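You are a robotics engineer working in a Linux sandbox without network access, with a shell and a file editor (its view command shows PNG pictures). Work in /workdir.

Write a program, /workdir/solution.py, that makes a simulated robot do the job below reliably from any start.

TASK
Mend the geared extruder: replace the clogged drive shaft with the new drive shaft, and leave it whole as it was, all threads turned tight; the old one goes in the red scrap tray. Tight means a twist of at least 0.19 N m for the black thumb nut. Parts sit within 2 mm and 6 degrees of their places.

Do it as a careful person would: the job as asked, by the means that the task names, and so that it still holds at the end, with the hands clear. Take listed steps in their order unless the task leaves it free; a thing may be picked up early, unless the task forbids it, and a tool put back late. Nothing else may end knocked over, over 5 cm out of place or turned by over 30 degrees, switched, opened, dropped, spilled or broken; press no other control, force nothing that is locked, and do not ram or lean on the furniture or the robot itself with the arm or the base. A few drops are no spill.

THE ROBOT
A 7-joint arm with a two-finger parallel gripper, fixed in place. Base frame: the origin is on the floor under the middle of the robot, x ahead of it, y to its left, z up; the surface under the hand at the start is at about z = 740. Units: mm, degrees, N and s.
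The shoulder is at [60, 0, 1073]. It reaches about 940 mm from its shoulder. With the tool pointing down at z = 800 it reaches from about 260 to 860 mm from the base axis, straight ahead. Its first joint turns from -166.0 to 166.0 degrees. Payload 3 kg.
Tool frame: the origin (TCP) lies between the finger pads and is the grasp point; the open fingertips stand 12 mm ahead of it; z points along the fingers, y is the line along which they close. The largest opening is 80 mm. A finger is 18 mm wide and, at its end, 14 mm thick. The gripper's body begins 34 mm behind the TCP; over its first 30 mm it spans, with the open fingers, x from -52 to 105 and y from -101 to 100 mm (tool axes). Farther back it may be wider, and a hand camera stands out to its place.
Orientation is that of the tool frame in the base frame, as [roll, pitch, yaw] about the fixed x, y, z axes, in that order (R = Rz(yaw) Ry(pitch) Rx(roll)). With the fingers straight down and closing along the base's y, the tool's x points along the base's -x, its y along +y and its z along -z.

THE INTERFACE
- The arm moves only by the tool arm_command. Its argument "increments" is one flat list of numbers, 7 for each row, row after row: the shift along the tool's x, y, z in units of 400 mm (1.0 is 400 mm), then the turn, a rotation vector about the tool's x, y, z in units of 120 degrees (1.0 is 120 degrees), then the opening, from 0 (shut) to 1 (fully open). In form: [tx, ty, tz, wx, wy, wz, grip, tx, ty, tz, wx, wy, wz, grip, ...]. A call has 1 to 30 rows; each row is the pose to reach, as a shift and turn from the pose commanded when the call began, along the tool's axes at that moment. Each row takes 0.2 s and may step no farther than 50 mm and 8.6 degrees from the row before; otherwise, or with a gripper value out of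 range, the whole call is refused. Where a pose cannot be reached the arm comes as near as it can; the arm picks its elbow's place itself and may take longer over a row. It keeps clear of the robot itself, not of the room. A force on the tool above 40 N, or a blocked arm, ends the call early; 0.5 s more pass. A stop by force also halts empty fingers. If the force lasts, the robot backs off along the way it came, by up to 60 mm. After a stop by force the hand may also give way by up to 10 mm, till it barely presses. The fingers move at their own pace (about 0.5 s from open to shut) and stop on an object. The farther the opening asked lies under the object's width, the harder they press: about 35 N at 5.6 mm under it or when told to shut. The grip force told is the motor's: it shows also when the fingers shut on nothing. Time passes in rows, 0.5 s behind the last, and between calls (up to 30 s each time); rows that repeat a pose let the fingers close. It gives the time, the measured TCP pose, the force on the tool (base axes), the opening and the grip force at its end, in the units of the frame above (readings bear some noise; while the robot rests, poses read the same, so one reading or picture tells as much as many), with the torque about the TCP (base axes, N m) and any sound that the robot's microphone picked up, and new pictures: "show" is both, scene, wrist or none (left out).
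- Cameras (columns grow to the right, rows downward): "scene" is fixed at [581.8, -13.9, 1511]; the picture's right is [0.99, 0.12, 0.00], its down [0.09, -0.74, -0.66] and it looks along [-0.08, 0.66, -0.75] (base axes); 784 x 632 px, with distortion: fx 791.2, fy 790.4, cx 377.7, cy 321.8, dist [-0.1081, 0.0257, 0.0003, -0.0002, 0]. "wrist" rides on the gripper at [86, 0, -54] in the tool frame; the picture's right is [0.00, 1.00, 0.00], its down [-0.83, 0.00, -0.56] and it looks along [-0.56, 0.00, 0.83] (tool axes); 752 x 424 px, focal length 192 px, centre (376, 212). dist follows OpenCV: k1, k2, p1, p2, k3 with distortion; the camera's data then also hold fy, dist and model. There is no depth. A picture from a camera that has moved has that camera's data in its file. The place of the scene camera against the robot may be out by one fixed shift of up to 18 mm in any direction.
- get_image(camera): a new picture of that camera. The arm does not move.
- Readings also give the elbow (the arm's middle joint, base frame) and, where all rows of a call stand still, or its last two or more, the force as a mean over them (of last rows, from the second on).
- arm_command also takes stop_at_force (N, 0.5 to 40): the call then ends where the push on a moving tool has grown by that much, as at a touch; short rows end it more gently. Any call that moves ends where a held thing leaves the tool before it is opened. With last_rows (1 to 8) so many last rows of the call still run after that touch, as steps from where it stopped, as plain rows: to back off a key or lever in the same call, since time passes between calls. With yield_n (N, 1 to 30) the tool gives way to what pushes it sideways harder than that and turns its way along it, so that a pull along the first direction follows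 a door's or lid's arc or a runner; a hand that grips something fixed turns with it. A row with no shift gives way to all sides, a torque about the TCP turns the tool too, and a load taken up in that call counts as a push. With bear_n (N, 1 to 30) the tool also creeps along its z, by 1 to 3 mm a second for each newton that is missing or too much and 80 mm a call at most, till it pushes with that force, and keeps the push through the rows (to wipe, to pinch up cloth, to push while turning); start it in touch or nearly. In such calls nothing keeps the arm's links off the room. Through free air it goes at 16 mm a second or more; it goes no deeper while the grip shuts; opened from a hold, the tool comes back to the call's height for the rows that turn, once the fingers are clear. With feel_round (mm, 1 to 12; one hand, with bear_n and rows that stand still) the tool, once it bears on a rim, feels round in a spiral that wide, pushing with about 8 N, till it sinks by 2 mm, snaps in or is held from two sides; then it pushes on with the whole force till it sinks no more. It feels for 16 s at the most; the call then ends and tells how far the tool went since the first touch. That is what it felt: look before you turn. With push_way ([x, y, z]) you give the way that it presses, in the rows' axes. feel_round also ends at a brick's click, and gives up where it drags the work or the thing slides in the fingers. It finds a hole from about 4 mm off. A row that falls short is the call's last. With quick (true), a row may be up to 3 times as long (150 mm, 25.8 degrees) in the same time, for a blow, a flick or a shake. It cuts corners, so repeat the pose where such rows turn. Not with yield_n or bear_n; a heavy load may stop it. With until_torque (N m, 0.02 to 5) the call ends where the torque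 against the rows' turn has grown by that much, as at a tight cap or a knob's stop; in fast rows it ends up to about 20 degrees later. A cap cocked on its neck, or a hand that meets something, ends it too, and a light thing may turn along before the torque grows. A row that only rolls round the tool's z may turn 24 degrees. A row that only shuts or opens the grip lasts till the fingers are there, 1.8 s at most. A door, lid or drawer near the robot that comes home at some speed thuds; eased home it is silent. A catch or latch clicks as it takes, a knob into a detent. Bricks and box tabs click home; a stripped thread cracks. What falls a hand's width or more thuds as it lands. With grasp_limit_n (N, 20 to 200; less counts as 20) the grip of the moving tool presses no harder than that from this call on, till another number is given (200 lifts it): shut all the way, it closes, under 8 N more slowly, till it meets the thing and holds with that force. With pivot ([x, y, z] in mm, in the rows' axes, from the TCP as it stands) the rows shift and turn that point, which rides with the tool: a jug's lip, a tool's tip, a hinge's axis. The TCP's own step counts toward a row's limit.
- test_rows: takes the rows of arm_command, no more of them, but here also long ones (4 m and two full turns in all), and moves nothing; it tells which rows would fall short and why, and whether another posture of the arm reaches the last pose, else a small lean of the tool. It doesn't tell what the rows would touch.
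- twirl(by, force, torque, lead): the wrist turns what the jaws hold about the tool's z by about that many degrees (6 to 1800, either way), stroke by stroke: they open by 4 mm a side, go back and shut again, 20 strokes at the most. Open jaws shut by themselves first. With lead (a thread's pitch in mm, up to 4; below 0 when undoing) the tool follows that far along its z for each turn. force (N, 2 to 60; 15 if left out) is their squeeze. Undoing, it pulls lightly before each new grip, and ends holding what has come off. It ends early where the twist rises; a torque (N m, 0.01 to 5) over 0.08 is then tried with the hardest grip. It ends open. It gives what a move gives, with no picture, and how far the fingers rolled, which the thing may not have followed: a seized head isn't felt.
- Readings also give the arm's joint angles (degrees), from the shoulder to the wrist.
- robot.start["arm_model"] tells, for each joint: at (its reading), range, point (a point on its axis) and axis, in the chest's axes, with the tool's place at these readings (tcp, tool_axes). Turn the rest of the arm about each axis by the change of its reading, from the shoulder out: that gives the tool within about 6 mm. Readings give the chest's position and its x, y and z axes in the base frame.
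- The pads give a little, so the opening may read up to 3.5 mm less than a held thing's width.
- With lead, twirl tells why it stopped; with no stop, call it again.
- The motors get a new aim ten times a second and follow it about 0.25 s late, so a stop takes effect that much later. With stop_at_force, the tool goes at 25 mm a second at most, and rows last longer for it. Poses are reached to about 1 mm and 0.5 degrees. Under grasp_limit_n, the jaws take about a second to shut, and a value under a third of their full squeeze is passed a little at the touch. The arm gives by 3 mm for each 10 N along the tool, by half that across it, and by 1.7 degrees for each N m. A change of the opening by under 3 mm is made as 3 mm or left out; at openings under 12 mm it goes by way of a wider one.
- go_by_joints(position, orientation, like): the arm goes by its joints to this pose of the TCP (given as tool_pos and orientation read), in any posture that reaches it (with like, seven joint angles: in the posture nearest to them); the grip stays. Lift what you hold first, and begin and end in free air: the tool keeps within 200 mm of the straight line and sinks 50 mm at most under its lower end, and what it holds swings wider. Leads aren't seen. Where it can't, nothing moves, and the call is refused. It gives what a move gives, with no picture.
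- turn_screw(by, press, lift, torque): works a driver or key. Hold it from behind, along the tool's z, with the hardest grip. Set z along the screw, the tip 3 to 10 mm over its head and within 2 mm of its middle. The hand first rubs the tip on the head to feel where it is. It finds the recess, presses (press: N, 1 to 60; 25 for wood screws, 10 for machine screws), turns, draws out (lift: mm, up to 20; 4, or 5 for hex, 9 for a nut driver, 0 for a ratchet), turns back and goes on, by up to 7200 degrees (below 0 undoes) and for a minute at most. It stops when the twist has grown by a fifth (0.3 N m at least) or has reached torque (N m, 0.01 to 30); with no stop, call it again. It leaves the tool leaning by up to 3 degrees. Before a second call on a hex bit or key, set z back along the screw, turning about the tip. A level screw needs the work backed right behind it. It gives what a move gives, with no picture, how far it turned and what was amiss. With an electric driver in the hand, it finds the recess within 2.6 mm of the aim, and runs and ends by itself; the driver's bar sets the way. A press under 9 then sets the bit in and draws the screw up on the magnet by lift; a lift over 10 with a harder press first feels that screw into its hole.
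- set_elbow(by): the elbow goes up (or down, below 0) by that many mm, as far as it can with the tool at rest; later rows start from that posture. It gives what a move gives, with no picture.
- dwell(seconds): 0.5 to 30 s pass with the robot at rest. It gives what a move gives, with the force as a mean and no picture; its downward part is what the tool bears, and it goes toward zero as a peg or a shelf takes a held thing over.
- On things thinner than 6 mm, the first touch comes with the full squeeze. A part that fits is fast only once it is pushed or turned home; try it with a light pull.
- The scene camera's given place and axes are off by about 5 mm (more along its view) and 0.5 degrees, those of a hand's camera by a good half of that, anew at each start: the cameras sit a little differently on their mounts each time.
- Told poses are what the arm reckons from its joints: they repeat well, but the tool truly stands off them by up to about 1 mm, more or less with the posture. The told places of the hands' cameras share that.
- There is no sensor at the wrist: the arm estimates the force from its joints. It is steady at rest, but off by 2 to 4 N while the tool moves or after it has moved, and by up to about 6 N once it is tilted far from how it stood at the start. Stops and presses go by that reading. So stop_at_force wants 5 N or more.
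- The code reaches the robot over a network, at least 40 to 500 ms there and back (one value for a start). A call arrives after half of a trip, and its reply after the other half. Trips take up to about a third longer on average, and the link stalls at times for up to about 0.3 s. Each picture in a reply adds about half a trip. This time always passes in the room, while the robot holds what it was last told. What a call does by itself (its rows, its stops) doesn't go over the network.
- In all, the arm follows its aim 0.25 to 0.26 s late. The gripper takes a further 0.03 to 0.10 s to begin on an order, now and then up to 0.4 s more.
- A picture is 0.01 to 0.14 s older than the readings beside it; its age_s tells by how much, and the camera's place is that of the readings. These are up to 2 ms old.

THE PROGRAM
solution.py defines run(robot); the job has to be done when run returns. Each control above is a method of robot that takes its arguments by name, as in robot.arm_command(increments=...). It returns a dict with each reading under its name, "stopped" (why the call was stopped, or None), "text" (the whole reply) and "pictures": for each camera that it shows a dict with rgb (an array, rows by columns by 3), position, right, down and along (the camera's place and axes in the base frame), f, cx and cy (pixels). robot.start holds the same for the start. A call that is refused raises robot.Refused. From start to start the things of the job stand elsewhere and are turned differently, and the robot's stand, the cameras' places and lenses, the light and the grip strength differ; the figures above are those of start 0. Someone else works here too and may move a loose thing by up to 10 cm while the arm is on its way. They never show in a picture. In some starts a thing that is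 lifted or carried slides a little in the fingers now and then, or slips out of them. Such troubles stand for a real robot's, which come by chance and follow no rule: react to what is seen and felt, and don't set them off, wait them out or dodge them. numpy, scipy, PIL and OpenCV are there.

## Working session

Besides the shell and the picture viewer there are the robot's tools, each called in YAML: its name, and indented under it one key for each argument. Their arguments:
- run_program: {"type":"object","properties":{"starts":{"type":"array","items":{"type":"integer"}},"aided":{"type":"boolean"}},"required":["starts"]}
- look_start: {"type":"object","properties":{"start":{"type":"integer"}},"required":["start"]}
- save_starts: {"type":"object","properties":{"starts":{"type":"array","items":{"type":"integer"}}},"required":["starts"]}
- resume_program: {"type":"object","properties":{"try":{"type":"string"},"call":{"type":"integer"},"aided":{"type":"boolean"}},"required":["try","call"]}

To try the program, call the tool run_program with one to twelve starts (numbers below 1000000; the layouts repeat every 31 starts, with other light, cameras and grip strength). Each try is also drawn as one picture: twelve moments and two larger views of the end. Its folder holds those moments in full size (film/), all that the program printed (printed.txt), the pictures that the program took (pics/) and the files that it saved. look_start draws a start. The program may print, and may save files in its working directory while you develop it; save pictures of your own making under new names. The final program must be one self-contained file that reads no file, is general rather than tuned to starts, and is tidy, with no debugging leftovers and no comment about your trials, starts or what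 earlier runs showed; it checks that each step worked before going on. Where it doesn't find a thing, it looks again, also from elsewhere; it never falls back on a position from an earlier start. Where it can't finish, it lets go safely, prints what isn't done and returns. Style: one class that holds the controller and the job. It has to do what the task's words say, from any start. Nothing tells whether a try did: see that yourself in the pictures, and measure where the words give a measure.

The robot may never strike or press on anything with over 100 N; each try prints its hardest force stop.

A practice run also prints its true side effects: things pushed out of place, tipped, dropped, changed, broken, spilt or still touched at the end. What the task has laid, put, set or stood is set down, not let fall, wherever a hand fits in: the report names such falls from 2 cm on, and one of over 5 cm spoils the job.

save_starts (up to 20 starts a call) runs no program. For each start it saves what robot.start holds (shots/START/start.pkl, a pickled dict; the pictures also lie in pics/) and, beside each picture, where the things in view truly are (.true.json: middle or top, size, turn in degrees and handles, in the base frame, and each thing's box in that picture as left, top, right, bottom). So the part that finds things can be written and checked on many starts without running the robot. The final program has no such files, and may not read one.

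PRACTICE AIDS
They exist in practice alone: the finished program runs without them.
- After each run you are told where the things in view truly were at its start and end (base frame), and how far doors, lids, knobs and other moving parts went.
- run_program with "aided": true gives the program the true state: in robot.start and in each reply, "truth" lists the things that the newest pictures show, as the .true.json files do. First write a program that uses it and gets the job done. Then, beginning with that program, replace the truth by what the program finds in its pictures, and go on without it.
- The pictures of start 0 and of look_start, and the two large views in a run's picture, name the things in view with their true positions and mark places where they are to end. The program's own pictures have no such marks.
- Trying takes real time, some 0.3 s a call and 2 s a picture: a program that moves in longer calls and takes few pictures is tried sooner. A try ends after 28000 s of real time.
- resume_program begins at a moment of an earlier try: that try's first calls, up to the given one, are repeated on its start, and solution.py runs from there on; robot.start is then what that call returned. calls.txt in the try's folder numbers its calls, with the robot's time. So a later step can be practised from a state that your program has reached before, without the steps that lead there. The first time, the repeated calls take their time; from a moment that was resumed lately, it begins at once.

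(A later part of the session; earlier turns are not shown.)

run_program:
  starts: [0,3,7,11,14,19,20,27]
  aided: true

```text
start 0: the program ran to its end; ended at 101 s after 88 calls; force stops 0; side effects: none; picture: runs/016_start0/film.png
truly, at the start (base frame, mm): idler bearing middle [543.0, 543.0, 775.0], turned -45.0 degrees; new drive shaft middle [370.0, 605.0, 775.0], turned -26.0 degrees; green bearing cover middle [559.0, 559.0, 791.0], turned -45.0 degrees; small white gear middle [587.0, 587.0, 807.0], turned 45.0 degrees; big white gear middle [559.0, 559.0, 808.0], turned -45.0 degrees; black thumb nut middle [515.0, 602.0, 803.0], turned -45.0 degrees; black thumb nut middle [602.0, 515.0, 803.0], turned -45.0 degrees; clogged drive shaft middle [559.0, 559.0, 790.0], turned -45.0 degrees; red scrap tray top [714.0, 424.0, 744.0], turned -45.0 degrees; orange shaft holder middle [449.0, 689.0, 747.0], turned -45.0 degrees
truly, at the end (base frame, mm): idler bearing middle [543.0, 543.0, 775.0], turned -45.0 degrees; new drive shaft middle [370.0, 605.0, 775.0], turned -26.0 degrees; green bearing cover middle [559.0, 559.0, 791.0], turned -45.0 degrees; small white gear middle [587.0, 587.0, 807.0], turned 45.0 degrees; big white gear middle [488.0, 347.0, 752.0], turned -50.0 degrees; black thumb nut middle [515.0, 602.0, 803.0], turned -45.0 degrees; black thumb nut middle [602.0, 515.0, 803.0], turned -45.0 degrees; clogged drive shaft middle [559.0, 559.0, 790.0], turned -45.0 degrees; red scrap tray top [714.0, 424.0, 744.0], turned -45.0 degrees; red scrap tray middle [714.0, 424.0, 754.0], turned -45.0 degrees; brown pizza box inner wall middle [771.0, 234.0, 741.0], turned to 0.0 degrees (shut 90.0, open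 0.0); brown pizza box wall top middle [790.0, 214.0, 741.0], turned to -0.0 degrees (shut 90.0, open 0.0); orange shaft holder middle [449.0, 689.0, 747.0], turned -45.0 degrees; brown pizza box front wall middle [810.0, 194.0, 741.0], turned to -0.0 degrees (shut 90.0, open 0.0); brown pizza box left front ear middle [884.0, 270.0, 741.0], turned to -0.0 degrees (shut 90.0, open 0.0)
truly, parts that move: brown pizza box inner wall turns from 90 (shut) to 0 (open) degrees: 0 at the start, 0 to 0 on the way, 0 at the end; brown pizza box wall top turns from 90 (shut) to 0 (open) degrees: -0 at the start, -0 to -0 on the way, -0 at the end; brown pizza box front wall turns from 90 (shut) to 0 (open) degrees: -0 at the start, -0 to -0 on the way, -0 at the end; brown pizza box left front ear turns from 90 (shut) to 0 (open) degrees: -0 at the start, -0 to -0 on the way, -0 at the end; brown pizza box right front ear turns from 90 (shut) to 0 (open) degrees: -0 at the start, -0 to -0 on the way, -0 at the end

G34.8 (-0,-0,12|0,1) up(1,-1,12|0,1) mv(1,-0,12|0,1) dn(0,-0,12|0,1) 
G35.2 (-0,-0,12|0,0) up(0,-0,12|0,0) mv(0,-0,12|0,0) dn(-0,-0,12|0,0) 
G34.4 (0,0,12|0,0) up(0,1,12|0,0) mv(-0,0,13|0,0) dn(0,-0,12|0,0) 
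G35.2 (-1,-0,12|0,0) up(-1,0,12|0,0) mv(-0,-1,12|0,0) dn(-1,0,12|0,0) 
G34.7 (-0,-0,12|0,0) up(-0,1,13|-5,0) mv(0,-0,14|-5,0) dn(0,0,13|-5,0)

start 3: the program ran to its end; ended at 34 s after 26 calls; force stops 0; side effects: none; picture: runs/016_start3/film.png
truly, at the start (base frame, mm): idler bearing middle [543.0, 543.0, 775.0], turned -45.0 degrees; new drive shaft middle [554.0, 423.0, 775.0], turned 88.0 degrees; green bearing cover middle [559.0, 559.0, 791.0], turned -45.0 degrees; small white gear middle [587.0, 587.0, 807.0], turned 45.0 degrees; big white gear middle [559.0, 559.0, 808.0], turned -45.0 degrees; black thumb nut middle [515.0, 602.0, 803.0], turned -45.0 degrees; black thumb nut middle [602.0, 515.0, 803.0], turned -45.0 degrees; clogged drive shaft middle [559.0, 559.0, 790.0], turned -45.0 degrees; red scrap tray top [714.0, 424.0, 744.0], turned -45.0 degrees
truly, at the end (base frame, mm): idler bearing middle [543.0, 543.0, 775.0], turned -45.0 degrees; new drive shaft middle [554.0, 423.0, 775.0], turned 88.0 degrees; green bearing cover middle [559.0, 559.0, 791.0], turned -45.0 degrees; small white gear middle [587.0, 587.0, 807.0], turned 45.0 degrees; big white gear middle [388.0, 508.0, 752.0], turned -46.0 degrees; black thumb nut middle [515.0, 602.0, 803.0], turned -45.0 degrees; black thumb nut middle [602.0, 515.0, 803.0], turned -45.0 degrees; clogged drive shaft middle [559.0, 559.0, 790.0], turned -45.0 degrees; red scrap tray top [714.0, 424.0, 744.0], turned -45.0 degrees; orange shaft holder middle [449.0, 689.0, 747.0], turned -45.0 degrees; narrow terminal block middle [328.0, 789.0, 754.0], turned -45.0 degrees; red scrap tray middle [714.0, 424.0, 754.0], turned -45.0 degrees; wide terminal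 block middle [304.0, 813.0, 754.0], turned -45.0 degrees; white plug holder middle [290.0, 827.0, 745.0], turned -45.0 degrees; blue fuse middle [277.0, 840.0, 753.0], turned -45.0 degrees; white thumb nut middle [382.0, 870.0, 747.0], turned -45.0 degrees
truly, parts that move: brown pizza box right front ear turns from 90 (shut) to 0 (open) degrees: -0 at the start, -0 to -0 on the way, -0 at the end

G35.7 (1,1,12|0,0) up(1,0,12|0,0) mv(2,0,13|0,0) dn(1,1,13|0,0) 
G36.0 (-0,1,12|0,0) up(-0,0,12|0,0) mv!LEFT(17,26,113|-1,0)

start 7: the program ran to its end; ended at 108 s after 88 calls; force stops 0; side effects: none; picture: runs/016_start7/film.png
truly, at the start (base frame, mm): idler bearing middle [150.0, 718.0, 775.0], turned 0.0 degrees; new drive shaft middle [183.0, 592.0, 775.0], turned 177.0 degrees; green bearing cover middle [150.0, 740.0, 791.0], turned 0.0 degrees; small white gear middle [150.0, 780.0, 807.0], turned 90.0 degrees; big white gear middle [150.0, 740.0, 808.0], turned 0.0 degrees; black thumb nut middle [88.0, 740.0, 803.0], turned 0.0 degrees; black thumb nut middle [212.0, 740.0, 803.0], turned 0.0 degrees; clogged drive shaft middle [150.0, 740.0, 790.0], turned 0.0 degrees; red scrap tray top [355.0, 755.0, 744.0], turned 0.0 degrees
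truly, at the end (base frame, mm): idler bearing middle [150.0, 718.0, 775.0], turned 0.0 degrees; new drive shaft middle [183.0, 592.0, 775.0], turned 177.0 degrees; green bearing cover middle [150.0, 740.0, 791.0], turned 0.0 degrees; small white gear middle [150.0, 781.0, 807.0], turned 84.0 degrees; big white gear middle [0.0, 541.0, 752.0], turned 0.0 degrees; black thumb nut middle [88.0, 740.0, 803.0], turned 0.0 degrees; black thumb nut middle [212.0, 740.0, 803.0], turned 0.0 degrees; clogged drive shaft middle [150.0, 740.0, 790.0], turned 0.0 degrees; red scrap tray top [355.0, 755.0, 744.0], turned 0.0 degrees; orange shaft holder middle [-20.0, 755.0, 747.0], turned 0.0 degrees; white plug holder middle [-230.0, 740.0, 745.0], turned 0.0 degrees; red scrap tray middle [355.0, 755.0, 754.0], turned 0.0 degrees
truly, parts that move: brown pizza box inner wall turns from 90 (shut) to 0 (open) degrees: 0 at the start, 0 to 0 on the way, 0 at the end; brown pizza box wall top turns from 90 (shut) to 0 (open) degrees: -0 at the start, -0 to -0 on the way, -0 at the end; brown pizza box left front ear turns from 90 (shut) to 0 (open) degrees: -0 at the start, -0 to -0 on the way, -0 at the end; brown pizza box front wall turns from 90 (shut) to 0 (open) degrees: -0 at the start, -0 to -0 on the way, -0 at the end

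G42.3 (0,-0,12|0,0) up(-0,-0,13|0,0) mv(0,-1,13|0,0) dn(0,0,13|0,0) 
G42.7 (-0,-0,12|0,0) up(-1,-0,13|0,0) mv(-0,1,12|0,0) dn(-1,-0,13|0,0) 
G42.0 (-1,1,12|0,1) up(-1,0,12|0,1) mv(-1,-1,13|0,1) dn(-1,-0,12|0,1) 
G41.7 (-0,1,12|0,1) up(0,0,12|0,1) mv(0,1,13|0,1) dn(-0,0,12|0,1) 
G41.9 (-1,0,12|0,0) up(-1,-0,13|0,0) mv(-1,-0,13|0,0) dn(-1,0,12|0,0)

start 11: the program ran to its end; ended at 15 s after 7 calls; force stops 0; side effects: none; picture: runs/016_start11/film.png
truly, at the start (base frame, mm): idler bearing middle [0.0, 668.0, 775.0], turned 0.0 degrees; new drive shaft middle [26.0, 523.0, 775.0], turned 92.0 degrees; green bearing cover middle [0.0, 690.0, 791.0], turned 0.0 degrees; small white gear middle [0.0, 731.0, 807.0], turned 90.0 degrees; big white gear middle [0.0, 690.0, 808.0], turned 0.0 degrees; black thumb nut middle [-62.0, 690.0, 803.0], turned 0.0 degrees; black thumb nut middle [62.0, 690.0, 803.0], turned 0.0 degrees; clogged drive shaft middle [0.0, 690.0, 790.0], turned 0.0 degrees; red scrap tray top [205.0, 705.0, 744.0], turned 0.0 degrees
truly, at the end (base frame, mm): idler bearing middle [0.0, 668.0, 775.0], turned 0.0 degrees; new drive shaft middle [26.0, 523.0, 775.0], turned 92.0 degrees; green bearing cover middle [0.0, 690.0, 791.0], turned 0.0 degrees; small white gear middle [0.0, 731.0, 807.0], turned 90.0 degrees; big white gear middle [0.0, 690.0, 808.0], turned 0.0 degrees; black thumb nut middle [-62.0, 690.0, 803.0], turned 0.0 degrees; black thumb nut middle [62.0, 690.0, 803.0], turned 0.0 degrees; clogged drive shaft middle [0.0, 690.0, 790.0], turned 0.0 degrees; red scrap tray top [205.0, 705.0, 744.0], turned 0.0 degrees; orange shaft holder middle [-170.0, 705.0, 747.0], turned 0.0 degrees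; narrow terminal block middle [-326.0, 690.0, 754.0], turned 0.0 degrees; wide terminal block middle [-360.0, 690.0, 754.0], turned 0.0 degrees; red scrap tray middle [205.0, 705.0, 754.0], turned 0.0 degrees; white plug holder middle [-380.0, 690.0, 745.0], turned 0.0 degrees; blue fuse middle [-398.0, 690.0, 753.0], turned 0.0 degrees; white thumb nut middle [-345.0, 785.0, 747.0], turned 0.0 degrees

G31.8 (-128,-78,71|0,0) up(-128,-78,115|0,0)

start 14: the program ran to its end; ended at 29 s after 24 calls; force stops 0; side effects: none; picture: runs/016_start14/film.png
truly, at the start (base frame, mm): idler bearing middle [100.0, 668.0, 775.0], turned 0.0 degrees; new drive shaft middle [43.0, 582.0, 775.0], turned 32.0 degrees; green bearing cover middle [100.0, 690.0, 791.0], turned 0.0 degrees; small white gear middle [100.0, 731.0, 807.0], turned 90.0 degrees; big white gear middle [100.0, 690.0, 808.0], turned 0.0 degrees; black thumb nut middle [38.0, 690.0, 803.0], turned 0.0 degrees; black thumb nut middle [162.0, 690.0, 803.0], turned 0.0 degrees; clogged drive shaft middle [100.0, 690.0, 790.0], turned 0.0 degrees; red scrap tray top [305.0, 705.0, 744.0], turned 0.0 degrees
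truly, at the end (base frame, mm): idler bearing middle [100.0, 668.0, 775.0], turned 0.0 degrees; new drive shaft middle [43.0, 582.0, 775.0], turned 32.0 degrees; green bearing cover middle [100.0, 690.0, 791.0], turned 0.0 degrees; small white gear middle [100.0, 731.0, 807.0], turned 90.0 degrees; big white gear middle [252.0, 491.0, 752.0], turned 3.0 degrees; black thumb nut middle [38.0, 690.0, 803.0], turned 0.0 degrees; black thumb nut middle [162.0, 690.0, 803.0], turned 0.0 degrees; clogged drive shaft middle [100.0, 690.0, 790.0], turned 0.0 degrees; red scrap tray top [305.0, 705.0, 744.0], turned 0.0 degrees; red scrap tray middle [305.0, 705.0, 754.0], turned 0.0 degrees; brown pizza box inner wall middle [480.0, 610.0, 741.0], turned to 0.0 degrees (shut 90.0, open 0.0); brown pizza box wall top middle [507.0, 610.0, 741.0], turned to -0.0 degrees (shut 90.0, open 0.0); brown pizza box right front ear middle [534.0, 504.0, 741.0], turned to -0.0 degrees (shut 90.0, open 0.0); brown pizza box front wall middle [535.0, 610.0, 741.0], turned to -0.0 degrees (shut 90.0, open 0.0); brown pizza box left front ear middle [534.0, 716.0, 741.0], turned to -0.0 degrees (shut 90.0, open 0.0); orange shaft holder middle [-70.0, 705.0, 747.0], turned 0.0 degrees
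truly, parts that move: brown pizza box inner wall turns from 90 (shut) to 0 (open) degrees: 0 at the start, 0 to 0 on the way, 0 at the end; brown pizza box wall top turns from 90 (shut) to 0 (open) degrees: -0 at the start, -0 to -0 on the way, -0 at the end; brown pizza box right front ear turns from 90 (shut) to 0 (open) degrees: -0 at the start, -0 to -0 on the way, -0 at the end; brown pizza box front wall turns from 90 (shut) to 0 (open) degrees: -0 at the start, -0 to -0 on the way, -0 at the end; brown pizza box left front ear turns from 90 (shut) to 0 (open) degrees: -0 at the start, -0 to -0 on the way, -0 at the end

G45.0 (-0,0,12|0,1) up(0,0,13|0,1) mv(-1,-0,12|0,1) dn(-0,0,12|0,1) 
G45.0 (-0,-1,12|0,0) up!LEFT(-1,0,66|3,0)

start 19: the program crashed; ended at 0 s after 1 calls; force stops 0; side effects: none; picture: runs/016_start19/film.png
truly, at the start (base frame, mm): idler bearing middle [0.0, 668.0, 775.0], turned 0.0 degrees; new drive shaft middle [-130.0, 589.0, 775.0], turned 9.0 degrees; green bearing cover middle [0.0, 690.0, 791.0], turned 0.0 degrees; small white gear middle [0.0, 731.0, 807.0], turned 90.0 degrees; big white gear middle [0.0, 690.0, 808.0], turned 0.0 degrees; black thumb nut middle [-62.0, 690.0, 803.0], turned 0.0 degrees; black thumb nut middle [62.0, 690.0, 803.0], turned 0.0 degrees; clogged drive shaft middle [0.0, 690.0, 790.0], turned 0.0 degrees; red scrap tray top [205.0, 705.0, 744.0], turned 0.0 degrees; brown pizza box right front ear middle [434.0, 504.0, 741.0], turned to -0.0 degrees (shut 90.0, open 0.0); brown pizza box inner wall middle [380.0, 610.0, 741.0], turned to 0.0 degrees (shut 90.0, open 0.0); brown pizza box wall top middle [407.0, 610.0, 741.0], turned to -0.0 degrees (shut 90.0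, open 0.0); brown pizza box front wall middle [435.0, 610.0, 741.0], turned to -0.0 degrees (shut 90.0, open 0.0); red scrap tray middle [205.0, 705.0, 754.0], turned 0.0 degrees
truly, at the end (base frame, mm): idler bearing middle [0.0, 668.0, 775.0], turned 0.0 degrees; new drive shaft middle [-130.0, 589.0, 775.0], turned 9.0 degrees; green bearing cover middle [0.0, 690.0, 791.0], turned 0.0 degrees; small white gear middle [0.0, 731.0, 807.0], turned 90.0 degrees; big white gear middle [0.0, 690.0, 808.0], turned 0.0 degrees; black thumb nut middle [-62.0, 690.0, 803.0], turned 0.0 degrees; black thumb nut middle [62.0, 690.0, 803.0], turned 0.0 degrees; clogged drive shaft middle [0.0, 690.0, 790.0], turned 0.0 degrees; red scrap tray top [205.0, 705.0, 744.0], turned 0.0 degrees; brown pizza box right front ear middle [434.0, 504.0, 741.0], turned to -0.0 degrees (shut 90.0, open 0.0); brown pizza box inner wall middle [380.0, 610.0, 741.0], turned to 0.0 degrees (shut 90.0, open 0.0); brown pizza box wall top middle [407.0, 610.0, 741.0], turned to -0.0 degrees (shut 90.0, open 0.0); brown pizza box front wall middle [435.0, 610.0, 741.0], turned to -0.0 degrees (shut 90.0, open 0.0); red scrap tray middle [205.0, 705.0, 754.0], turned 0.0 degrees
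truly, parts that move: brown pizza box right front ear turns from 90 (shut) to 0 (open) degrees: -0 at the start, -0 to -0 on the way, -0 at the end; brown pizza box inner wall turns from 90 (shut) to 0 (open) degrees: 0 at the start, 0 to 0 on the way, 0 at the end; brown pizza box wall top turns from 90 (shut) to 0 (open) degrees: -0 at the start, -0 to -0 on the way, -0 at the end; brown pizza box front wall turns from 90 (shut) to 0 (open) degrees: -0 at the start, -0 to -0 on the way, -0 at the end
Traceback (most recent call last):
  File "solution.py", line 18, in run
    b.go(b.cp*[1,1,0]+[0,0,1050],R0); b.go(W(0,0,900),R0,grip=34); b.go(W(0,0,821),step=20,hold=2)
    ~~~~^^^^^^^^^^^^^^^^^^^^^^^^^^^^
  File "/workdir/dev/base.py", line 28, in go
    o=s.r.arm_command(increments=[float(x) for r in rows for x in r],**kw)
Refused: 1.0025 is not a number from 0 to 1

start 20: the program ran to its end; ended at 101 s after 88 calls; force stops 0; side effects: none; picture: runs/016_start20/film.png
truly, at the start (base frame, mm): idler bearing middle [50.0, 668.0, 775.0], turned 0.0 degrees; new drive shaft middle [6.0, 558.0, 775.0], turned 6.0 degrees; green bearing cover middle [50.0, 690.0, 791.0], turned 0.0 degrees; small white gear middle [50.0, 731.0, 807.0], turned 90.0 degrees; big white gear middle [50.0, 690.0, 808.0], turned 0.0 degrees; black thumb nut middle [-12.0, 690.0, 803.0], turned 0.0 degrees; black thumb nut middle [112.0, 690.0, 803.0], turned 0.0 degrees; clogged drive shaft middle [50.0, 690.0, 790.0], turned 0.0 degrees; red scrap tray top [255.0, 705.0, 744.0], turned 0.0 degrees
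truly, at the end (base frame, mm): idler bearing middle [50.0, 668.0, 775.0], turned 0.0 degrees; new drive shaft middle [6.0, 558.0, 775.0], turned 6.0 degrees; green bearing cover middle [50.0, 690.0, 791.0], turned 0.0 degrees; small white gear middle [50.0, 731.0, 807.0], turned 90.0 degrees; big white gear middle [200.0, 490.0, 752.0], turned 5.0 degrees; black thumb nut middle [-12.0, 690.0, 803.0], turned 0.0 degrees; black thumb nut middle [112.0, 690.0, 803.0], turned 0.0 degrees; clogged drive shaft middle [50.0, 690.0, 790.0], turned 0.0 degrees; red scrap tray top [255.0, 705.0, 744.0], turned 0.0 degrees; red scrap tray middle [255.0, 705.0, 754.0], turned 0.0 degrees; brown pizza box inner wall middle [430.0, 610.0, 741.0], turned to 0.0 degrees (shut 90.0, open 0.0); brown pizza box wall top middle [457.0, 610.0, 741.0], turned to -0.0 degrees (shut 90.0, open 0.0); brown pizza box right front ear middle [484.0, 504.0, 741.0], turned to -0.0 degrees (shut 90.0, open 0.0); brown pizza box front wall middle [485.0, 610.0, 741.0], turned to -0.0 degrees (shut 90.0, open 0.0); brown pizza box left front ear middle [484.0, 716.0, 741.0], turned to -0.0 degrees (shut 90.0, open 0.0); orange shaft holder middle [-120.0, 705.0, 747.0], turned 0.0 degrees
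truly, parts that move: brown pizza box inner wall turns from 90 (shut) to 0 (open) degrees: 0 at the start, 0 to 0 on the way, 0 at the end; brown pizza box left front ear turns from 90 (shut) to 0 (open) degrees: -0 at the start, -0 to -0 on the way, -0 at the end; brown pizza box wall top turns from 90 (shut) to 0 (open) degrees: -0 at the start, -0 to -0 on the way, -0 at the end; brown pizza box right front ear turns from 90 (shut) to 0 (open) degrees: -0 at the start, -0 to -0 on the way, -0 at the end; brown pizza box front wall turns from 90 (shut) to 0 (open) degrees: -0 at the start, -0 to -0 on the way, -0 at the end

G34.2 (-0,-0,13|0,0) up(-0,-0,12|0,0) mv(-1,0,12|0,0) dn(-0,-0,12|0,0) 
G34.0 (-0,0,12|0,0) up(-0,0,12|0,0) mv(-0,-1,13|0,0) dn(-0,1,13|0,0) 
G34.1 (0,-1,12|0,0) up(-1,-0,12|0,0) mv(-0,-0,12|0,0) dn(0,1,12|0,0) 
G34.0 (0,-0,12|0,0) up(-0,0,12|0,0) mv(1,-0,12|0,0) dn(-0,0,13|0,0) 
G34.1 (1,-0,12|0,0) up(0,-0,13|5,0) mv(-0,-0,14|5,0) dn(0,-0,14|5,0)

start 27: the program ran to its end; ended at 119 s after 88 calls; force stops 0; side effects: none; picture: runs/016_start27/film.png
truly, at the start (base frame, mm): idler bearing middle [578.0, 366.0, 775.0], turned -45.0 degrees; new drive shaft middle [423.0, 366.0, 775.0], turned -34.0 degrees; green bearing cover middle [594.0, 382.0, 791.0], turned -45.0 degrees; small white gear middle [623.0, 411.0, 807.0], turned 45.0 degrees; big white gear middle [594.0, 382.0, 808.0], turned -45.0 degrees; black thumb nut middle [550.0, 426.0, 803.0], turned -45.0 degrees; black thumb nut middle [638.0, 338.0, 803.0], turned -45.0 degrees; clogged drive shaft middle [594.0, 382.0, 790.0], turned -45.0 degrees; red scrap tray top [750.0, 247.0, 744.0], turned -45.0 degrees
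truly, at the end (base frame, mm): new drive shaft middle [423.0, 366.0, 775.0], turned -34.0 degrees; green bearing cover middle [594.0, 382.0, 791.0], turned -45.0 degrees; big white gear middle [559.0, 135.0, 752.0], turned -45.0 degrees; black thumb nut middle [638.0, 338.0, 803.0], turned -45.0 degrees; red scrap tray top [750.0, 247.0, 744.0], turned -45.0 degrees; red scrap tray middle [750.0, 247.0, 754.0], turned -45.0 degrees; brown pizza box inner wall middle [806.0, 57.0, 741.0], turned to 0.0 degrees (shut 90.0, open 0.0); brown pizza box wall top middle [825.0, 37.0, 741.0], turned to -0.0 degrees (shut 90.0, open 0.0); brown pizza box right front ear middle [769.0, -56.0, 741.0], turned to -0.0 degrees (shut 90.0, open 0.0); brown pizza box front wall middle [845.0, 18.0, 741.0], turned to -0.0 degrees (shut 90.0, open 0.0); brown pizza box left front ear middle [919.0, 93.0, 741.0], turned to -0.0 degrees (shut 90.0, open 0.0); brown pizza box middle [924.0, -61.0, 741.0], turned -135.0 degrees
truly, parts that move: brown pizza box inner wall turns from 90 (shut) to 0 (open) degrees: 0 at the start, 0 to 0 on the way, 0 at the end; brown pizza box wall top turns from 90 (shut) to 0 (open) degrees: -0 at the start, -0 to -0 on the way, -0 at the end; brown pizza box front wall turns from 90 (shut) to 0 (open) degrees: -0 at the start, -0 to -0 on the way, -0 at the end; brown pizza box left front ear turns from 90 (shut) to 0 (open) degrees: -0 at the start, -0 to -0 on the way, -0 at the end; brown pizza box right front ear turns from 90 (shut) to 0 (open) degrees: -0 at the start, -0 to -0 on the way, -0 at the end

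G41.2 (-0,0,12|0,0) up(-0,0,13|0,0) mv(-0,0,12|0,0) dn(-1,0,13|0,0) 
G40.7 (0,0,13|0,0) up(1,-0,11|0,0) mv(0,-0,12|0,0) dn(-0,-0,12|0,0) 
G40.7 (-1,-1,12|0,0) up(-2,-0,13|0,0) mv(-1,-0,13|0,0) dn(-1,-0,12|0,0) 
G41.1 (-0,0,12|0,0) up(-1,-1,13|0,0) mv(-1,-0,12|0,0) dn(-0,-0,13|0,0) 
G40.6 (-0,-0,12|0,0) up(-1,-0,13|0,0) mv(-1,-0,13|0,0) dn(-1,-0,12|0,0)
```

```bash
cd /workdir
python3 -c "
import pickle
for s in range(31):
    d=pickle.load(open(f'shots/{s}/start.pkl','rb')); print(s,d['joint angles'],end='; ')
"
cat > dev/geo.py <<'E'
import pickle,numpy as np,cv2,sys
from scipy.spatial.transform import Rotation as Rot
def rz(d): return Rot.from_euler('z',d,degrees=True).as_matrix()
C=np.array([558.6,558.6,0]); E=rz(-45)
def ortho(f,z,x0,x1,y0,y1,res):
    p=pickle.load(open(f,'rb'))['pic']; M=np.array([p['right'],p['down'],p['along']])
    X,Y=np.meshgrid(np.arange(x0,x1,res),np.arange(y1,y0,-res)); P=np.stack([X,Y,X*0+z],-1)@E.T+C
    c=(P-p['position'])@M.T; u=c[...,0]/c[...,2]*p['f']+p['cx']-.5; v=c[...,1]/c[...,2]*p['f']+p['cy']-.5
    im=cv2.remap(p['rgb'],u.astype('f4'),v.astype('f4'),cv2.INTER_CUBIC).copy()
    st=10 if res<.3 else 50
    for x in range(int(np.ceil(x0/st))*st,int(x1),st):
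        for y in range(int(np.ceil(y0/st))*st,int(y1),st): cv2.circle(im,(int((x-x0)/res),int((y1-y)/res)),2 if x or y else 4,(255,0,255),-1)
    return im
if __name__=='__main__':
    a=ortho('runs/004_start0/a0.pkl',740,-480,320,-330,260,0.6)
    cv2.imwrite('/tmp/a.png',a[...,::-1])
E
python3 dev/geo.py
```

```text
0 [58.4, -5.1, 0.2, 119.1, 0.0, 66.0, 58.6]; 1 [-54.7, -20.1, -1.8, 142.7, -0.7, 57.5, -56.0]; 2 [30.6, -15.2, 1.2, 134.5, 0.4, 60.7, 31.6]; 3 [26.9, -20.5, 1.3, 138.8, 0.5, 61.8, 27.8]; 4 [72.5, -16.2, -11.3, 130.5, -3.5, 65.5, 63.1]; 5 [62.6, -11.8, -5.2, 132.7, -1.2, 59.1, 58.2]; 6 [67.7, -8.3, 44.4, 129.2, 6.9, 57.0, 108.1]; 7 [65.5, -15.2, 0.7, 139.2, 0.2, 55.9, 66.1]; 8 [71.3, -10.8, 12.8, 135.3, 2.9, 55.2, 82.2]; 9 [52.0, -14.4, 42.8, 124.7, 10.6, 66.3, 89.6]; 10 [37.5, -16.0, 0.3, 143.1, 0.1, 52.9, 37.8]; 11 [55.4, -43.0, 60.5, 133.8, 37.9, 74.5, 96.0]; 12 [18.2, -35.9, 0.2, 150.6, 0.2, 65.1, 18.5]; 13 [78.6, -33.4, 0.0, 151.6, 0.1, 61.8, 78.6]; 14 [73.4, -32.3, 0.4, 144.8, 0.2, 67.5, 73.6]; 15 [50.3, -19.1, 0.5, 134.2, 0.2, 64.9, 50.7]; 16 [49.0, -22.8, 44.5, 132.0, 17.4, 65.7, 83.9]; 17 [64.9, -11.6, 21.4, 128.4, 4.8, 62.5, 83.7]; 18 [-16.1, -28.6, -12.2, 150.5, -6.9, 57.8, -23.2]; 19 [65.1, -5.1, 1.3, 118.7, 0.1, 66.5, 66.3]; 20 [67.3, -34.6, 0.8, 153.1, 0.5, 61.5, 67.7]; 21 [53.0, -9.4, 38.6, 126.1, 6.7, 61.4, 88.0]; 22 [20.3, -36.6, 1.5, 147.2, 0.9, 69.5, 21.1]; 23 [6.2, -44.0, -6.3, 151.9, -4.6, 71.9, 3.1]; 24 [48.8, -19.4, 0.4, 134.4, 0.1, 65.0, 49.2]; 25 [-101.4, 4.7, -0.1, 118.3, 0.0, 57.1, -101.4]; 26 [68.9, -30.1, 29.1, 143.9, 15.8, 63.8, 87.5]; 27 [26.7, -20.9, 0.3, 138.9, 0.1, 62.1, 26.9]; 28 [111.0, -8.4, 5.5, 121.5, 0.9, 66.8, 116.1]; 29 [33.5, -24.0, 0.6, 137.8, 0.3, 66.2, 34.0]; 30 [65.7, -20.1, 21.1, 134.9, 7.9, 64.1, 82.2]; 
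```

View /tmp/a.png

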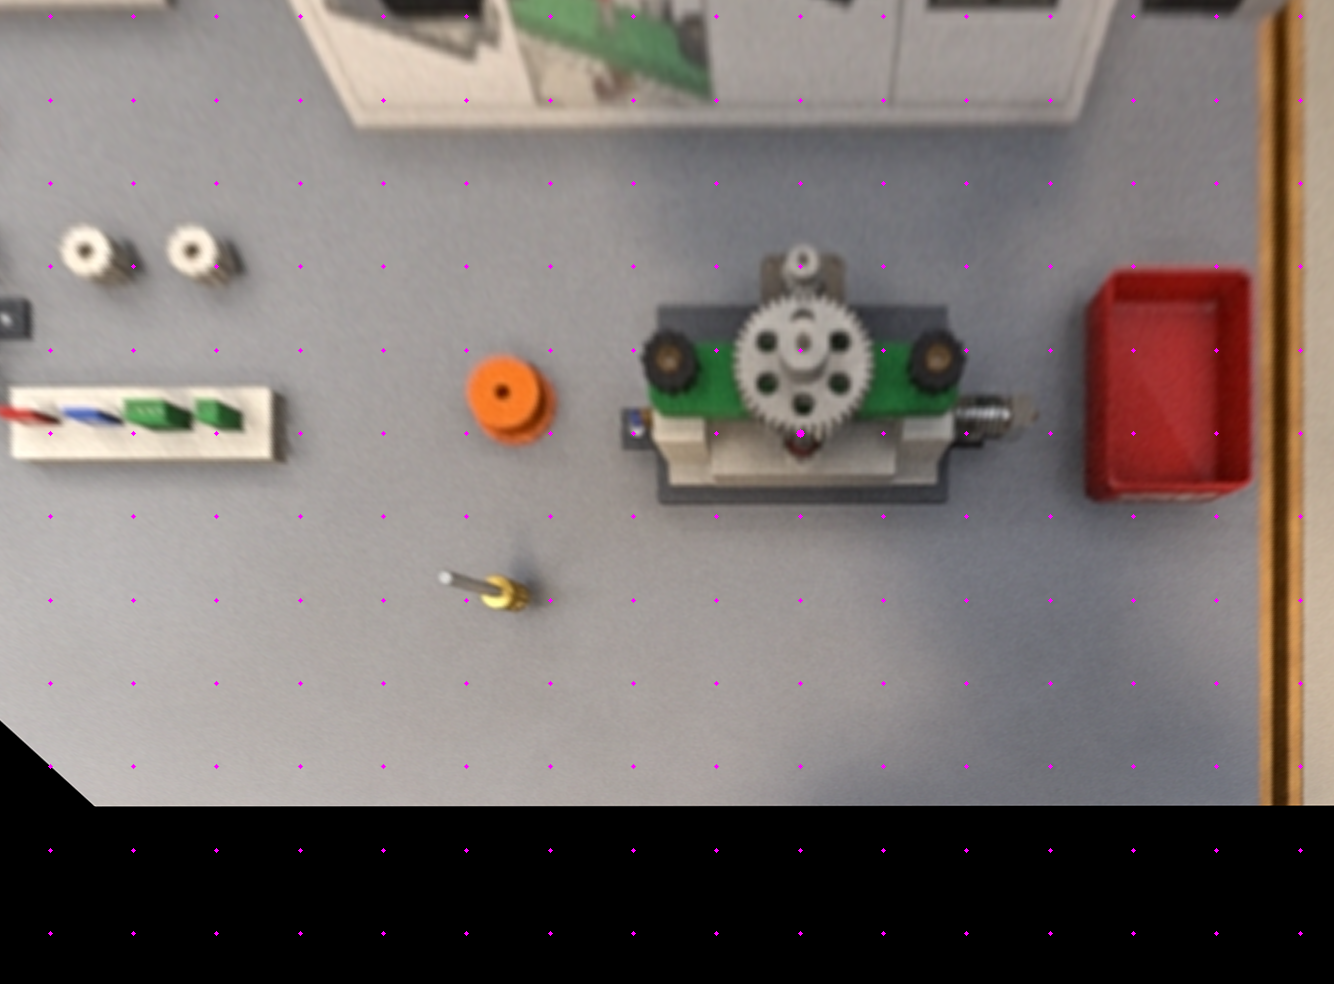

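```bash
cd /workdir; ls; ls runs dev; cat dev/base.py; cat dev/show.py; cat dev/geo.py; cat tab.py
```

```text
dev
mont.py
pics
runs
shots
solution.py
start0
tab.py
dev:
__pycache__
base.py
geo.py
show.py

runs:
002_start1
004_start0
005_start0
006_start0
007_start0
008_start0
009_start0
010_start0
011_start0
012_start0
013_start0
014_start0
015_start0
016_start0
016_start11
016_start14
016_start19
016_start20
016_start27
016_start3
016_start7
import numpy as np, pickle
from scipy.spatial.transform import Rotation as Rot
def rz(d): return Rot.from_euler('z',d,degrees=True).as_matrix()
DOWN=np.diag([-1.,1.,-1.])
class B:
    def __init__(s,robot):
        s.r=robot; s.last=robot.start; s.grip=robot.start['opening']/80; s.n=0; s.T={}
        s.upd(robot.start); s.sync()
    def upd(s,o):
        s.last=o
        s.p=np.array(o['tool_pos'],float); s.R=Rot.from_euler('xyz',o['orientation'],degrees=True).as_matrix()
        if o.get('truth'):
            tr=o['truth']; s.truth=tr
    def sync(s): s.cp=s.p.copy(); s.cR=s.R.copy()
    def log(s,tag,o):
        print(f"[{tag}] t={o['time_s']} p={o['tool_pos']} o={o['orientation']} F={o['contact_force']} T={o['wrist_torque']} open={o['opening']} gf={o['gripper_force']} q7={o['joint angles'][6]} stop={str(o['stopped'])[:70]}")
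        ex=[l for l in o['text'].split('\n') if l.split(':')[0] not in('time_s','tool_pos','orientation','contact_force','wrist_torque','opening','gripper_force','joint angles','elbow','chest position','chest axes','pictures','truth') and not l.startswith(('joints allow','stopped in row','mean force'))]
        if ex: print('    ',' | '.join(ex)[:700])
    def go(s,p=None,R=None,grip=None,step=40,ang=8,hold=1,tag='go',**kw):
        p=s.cp if p is None else np.array(p,float); R=s.cR if R is None else R
        if grip is not None: s.grip=grip/80
        while True:
            d=s.cR.T@(p-s.cp); w=Rot.from_matrix(s.cR.T@R).as_rotvec(degrees=True)
            n=max(1,int(np.ceil(max(np.linalg.norm(d)/step,np.linalg.norm(w)/ang))))
            m=min(n,30-hold)
            rows=[[*(d*i/n/400),*(w*i/n/120),s.grip] for i in range(1,m+1)]
            if m==n: rows+=[rows[-1]]*hold
            o=s.r.arm_command(increments=[float(x) for r in rows for x in r],**kw)
            s.upd(o); s.log(tag,o)
            if o['stopped']: s.sync(); return o
            s.cp=s.cp+s.cR@(d*m/n); s.cR=s.cR@Rot.from_rotvec(w*m/n,degrees=True).as_matrix()
            if m==n: return o
    def call(s,name,**kw):
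        o=getattr(s.r,name)(**kw); s.upd(o); s.log(name+str(kw),o); s.sync(); return o
    def pic(s,name,cam='wrist'):
        o=s.r.get_image(camera=cam); 
        p=o['pictures'][cam]
        pickle.dump(dict(pic=p,p=s.p,R=s.R,truth=o.get('truth'),opening=s.last['opening']),open(f'{name}.pkl','wb'))
        if o.get('truth'): s.truth=o['truth']
        return p
    def tru(s,*names):
        for t in s.truth:
            if any(n in t['name'] for n in names): print('      truth',t['name'],t.get('centre'),t['yaw'],t.get('tilt'),t.get('foot_top_z'))
    def find(s,name):
        return [t for t in s.truth if name in t['name']]
import pickle,sys,numpy as np
from PIL import Image, ImageDraw
# usage: show.py out scale cols x0 y0 x1 y1 files...
out=sys.argv[1]; sc=float(sys.argv[2]); cols=int(sys.argv[3]); box=tuple(map(int,sys.argv[4:8])); ims=[]
for f in sys.argv[8:]:
    if f.endswith('.pkl'): im=Image.fromarray(pickle.load(open(f,'rb'))['pic']['rgb'])
    else: im=Image.open(f).convert('RGB')
    im=im.crop(box); im=im.resize((int(im.width*sc),int(im.height*sc)),Image.BICUBIC)
    ImageDraw.Draw(im).text((5,5),f.split('/',1)[-1],fill=(255,255,0)); ims.append(im)
w,h=ims[0].size
M=Image.new('RGB',(w*cols,h*((len(ims)+cols-1)//cols)))
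for i,im in enumerate(ims): M.paste(im,((i%cols)*w,(i//cols)*h))
M.save(out)
import pickle,numpy as np,cv2,sys
from scipy.spatial.transform import Rotation as Rot
def rz(d): return Rot.from_euler('z',d,degrees=True).as_matrix()
C=np.array([558.6,558.6,0]); E=rz(-45)
def ortho(f,z,x0,x1,y0,y1,res):
    p=pickle.load(open(f,'rb'))['pic']; M=np.array([p['right'],p['down'],p['along']])
    X,Y=np.meshgrid(np.arange(x0,x1,res),np.arange(y1,y0,-res)); P=np.stack([X,Y,X*0+z],-1)@E.T+C
    c=(P-p['position'])@M.T; u=c[...,0]/c[...,2]*p['f']+p['cx']-.5; v=c[...,1]/c[...,2]*p['f']+p['cy']-.5
    im=cv2.remap(p['rgb'],u.astype('f4'),v.astype('f4'),cv2.INTER_CUBIC).copy()
    st=10 if res<.3 else 50
    for x in range(int(np.ceil(x0/st))*st,int(x1),st):
        for y in range(int(np.ceil(y0/st))*st,int(y1),st): cv2.circle(im,(int((x-x0)/res),int((y1-y)/res)),2 if x or y else 4,(255,0,255),-1)
    return im
if __name__=='__main__':
    a=ortho('runs/004_start0/a0.pkl',740,-480,320,-330,260,0.6)
    cv2.imwrite('/tmp/a.png',a[...,::-1])
import json,pickle,numpy as np
for s in range(31):
    d=pickle.load(open(f'shots/{s}/start.pkl','rb'))
    T={}
    for c in('scene','wrist'):
        for t in json.load(open(f'shots/{s}/pics/000_{c}.true.json'))['things']:
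            T.setdefault(t['name'],{})[tuple(t.get('centre',t.get('top')))]=t
    g=list(T['big white gear'].values())[0]; c=np.array(g['centre']); cov=list(T['green bearing cover'].values())[0]
    sg=list(T['small white gear'].values())[0]
    v=np.array(sg['centre'])-c
    a=np.radians(cov['yaw']); ex=np.array([np.cos(a),np.sin(a)]); ey=np.array([-ex[1],ex[0]])
    if ey@v[:2]<0: ex,ey=-ex,-ey
    def L(n):
        if n not in T: return None
        t=list(T[n].values())[0]; p=np.array(t.get('centre',t.get('top')))-c
        return (round(p[:2]@ex),round(p[:2]@ey),t['yaw'])
    print(s,'tcp',d['tool_pos'],d['orientation'][2],'gear',c,'r',round(np.hypot(c[0]-60,c[1])),'yaw',cov['yaw'],g['yaw'],'ex',round(np.degrees(np.arctan2(ex[1],ex[0]))),'new',L('new drive shaft'),'hold',L('orange shaft holder'),'tray',L('red scrap tray'),'cam',d['pictures']['scene']['position'], d['pictures']['scene']['f'],d['pictures']['wrist']['f'], [k for k in T if k not in('idler bearing','new drive shaft','green bearing cover','small white gear','big white gear','black thumb nut','clogged drive shaft','red scrap tray','orange shaft holder')])
```

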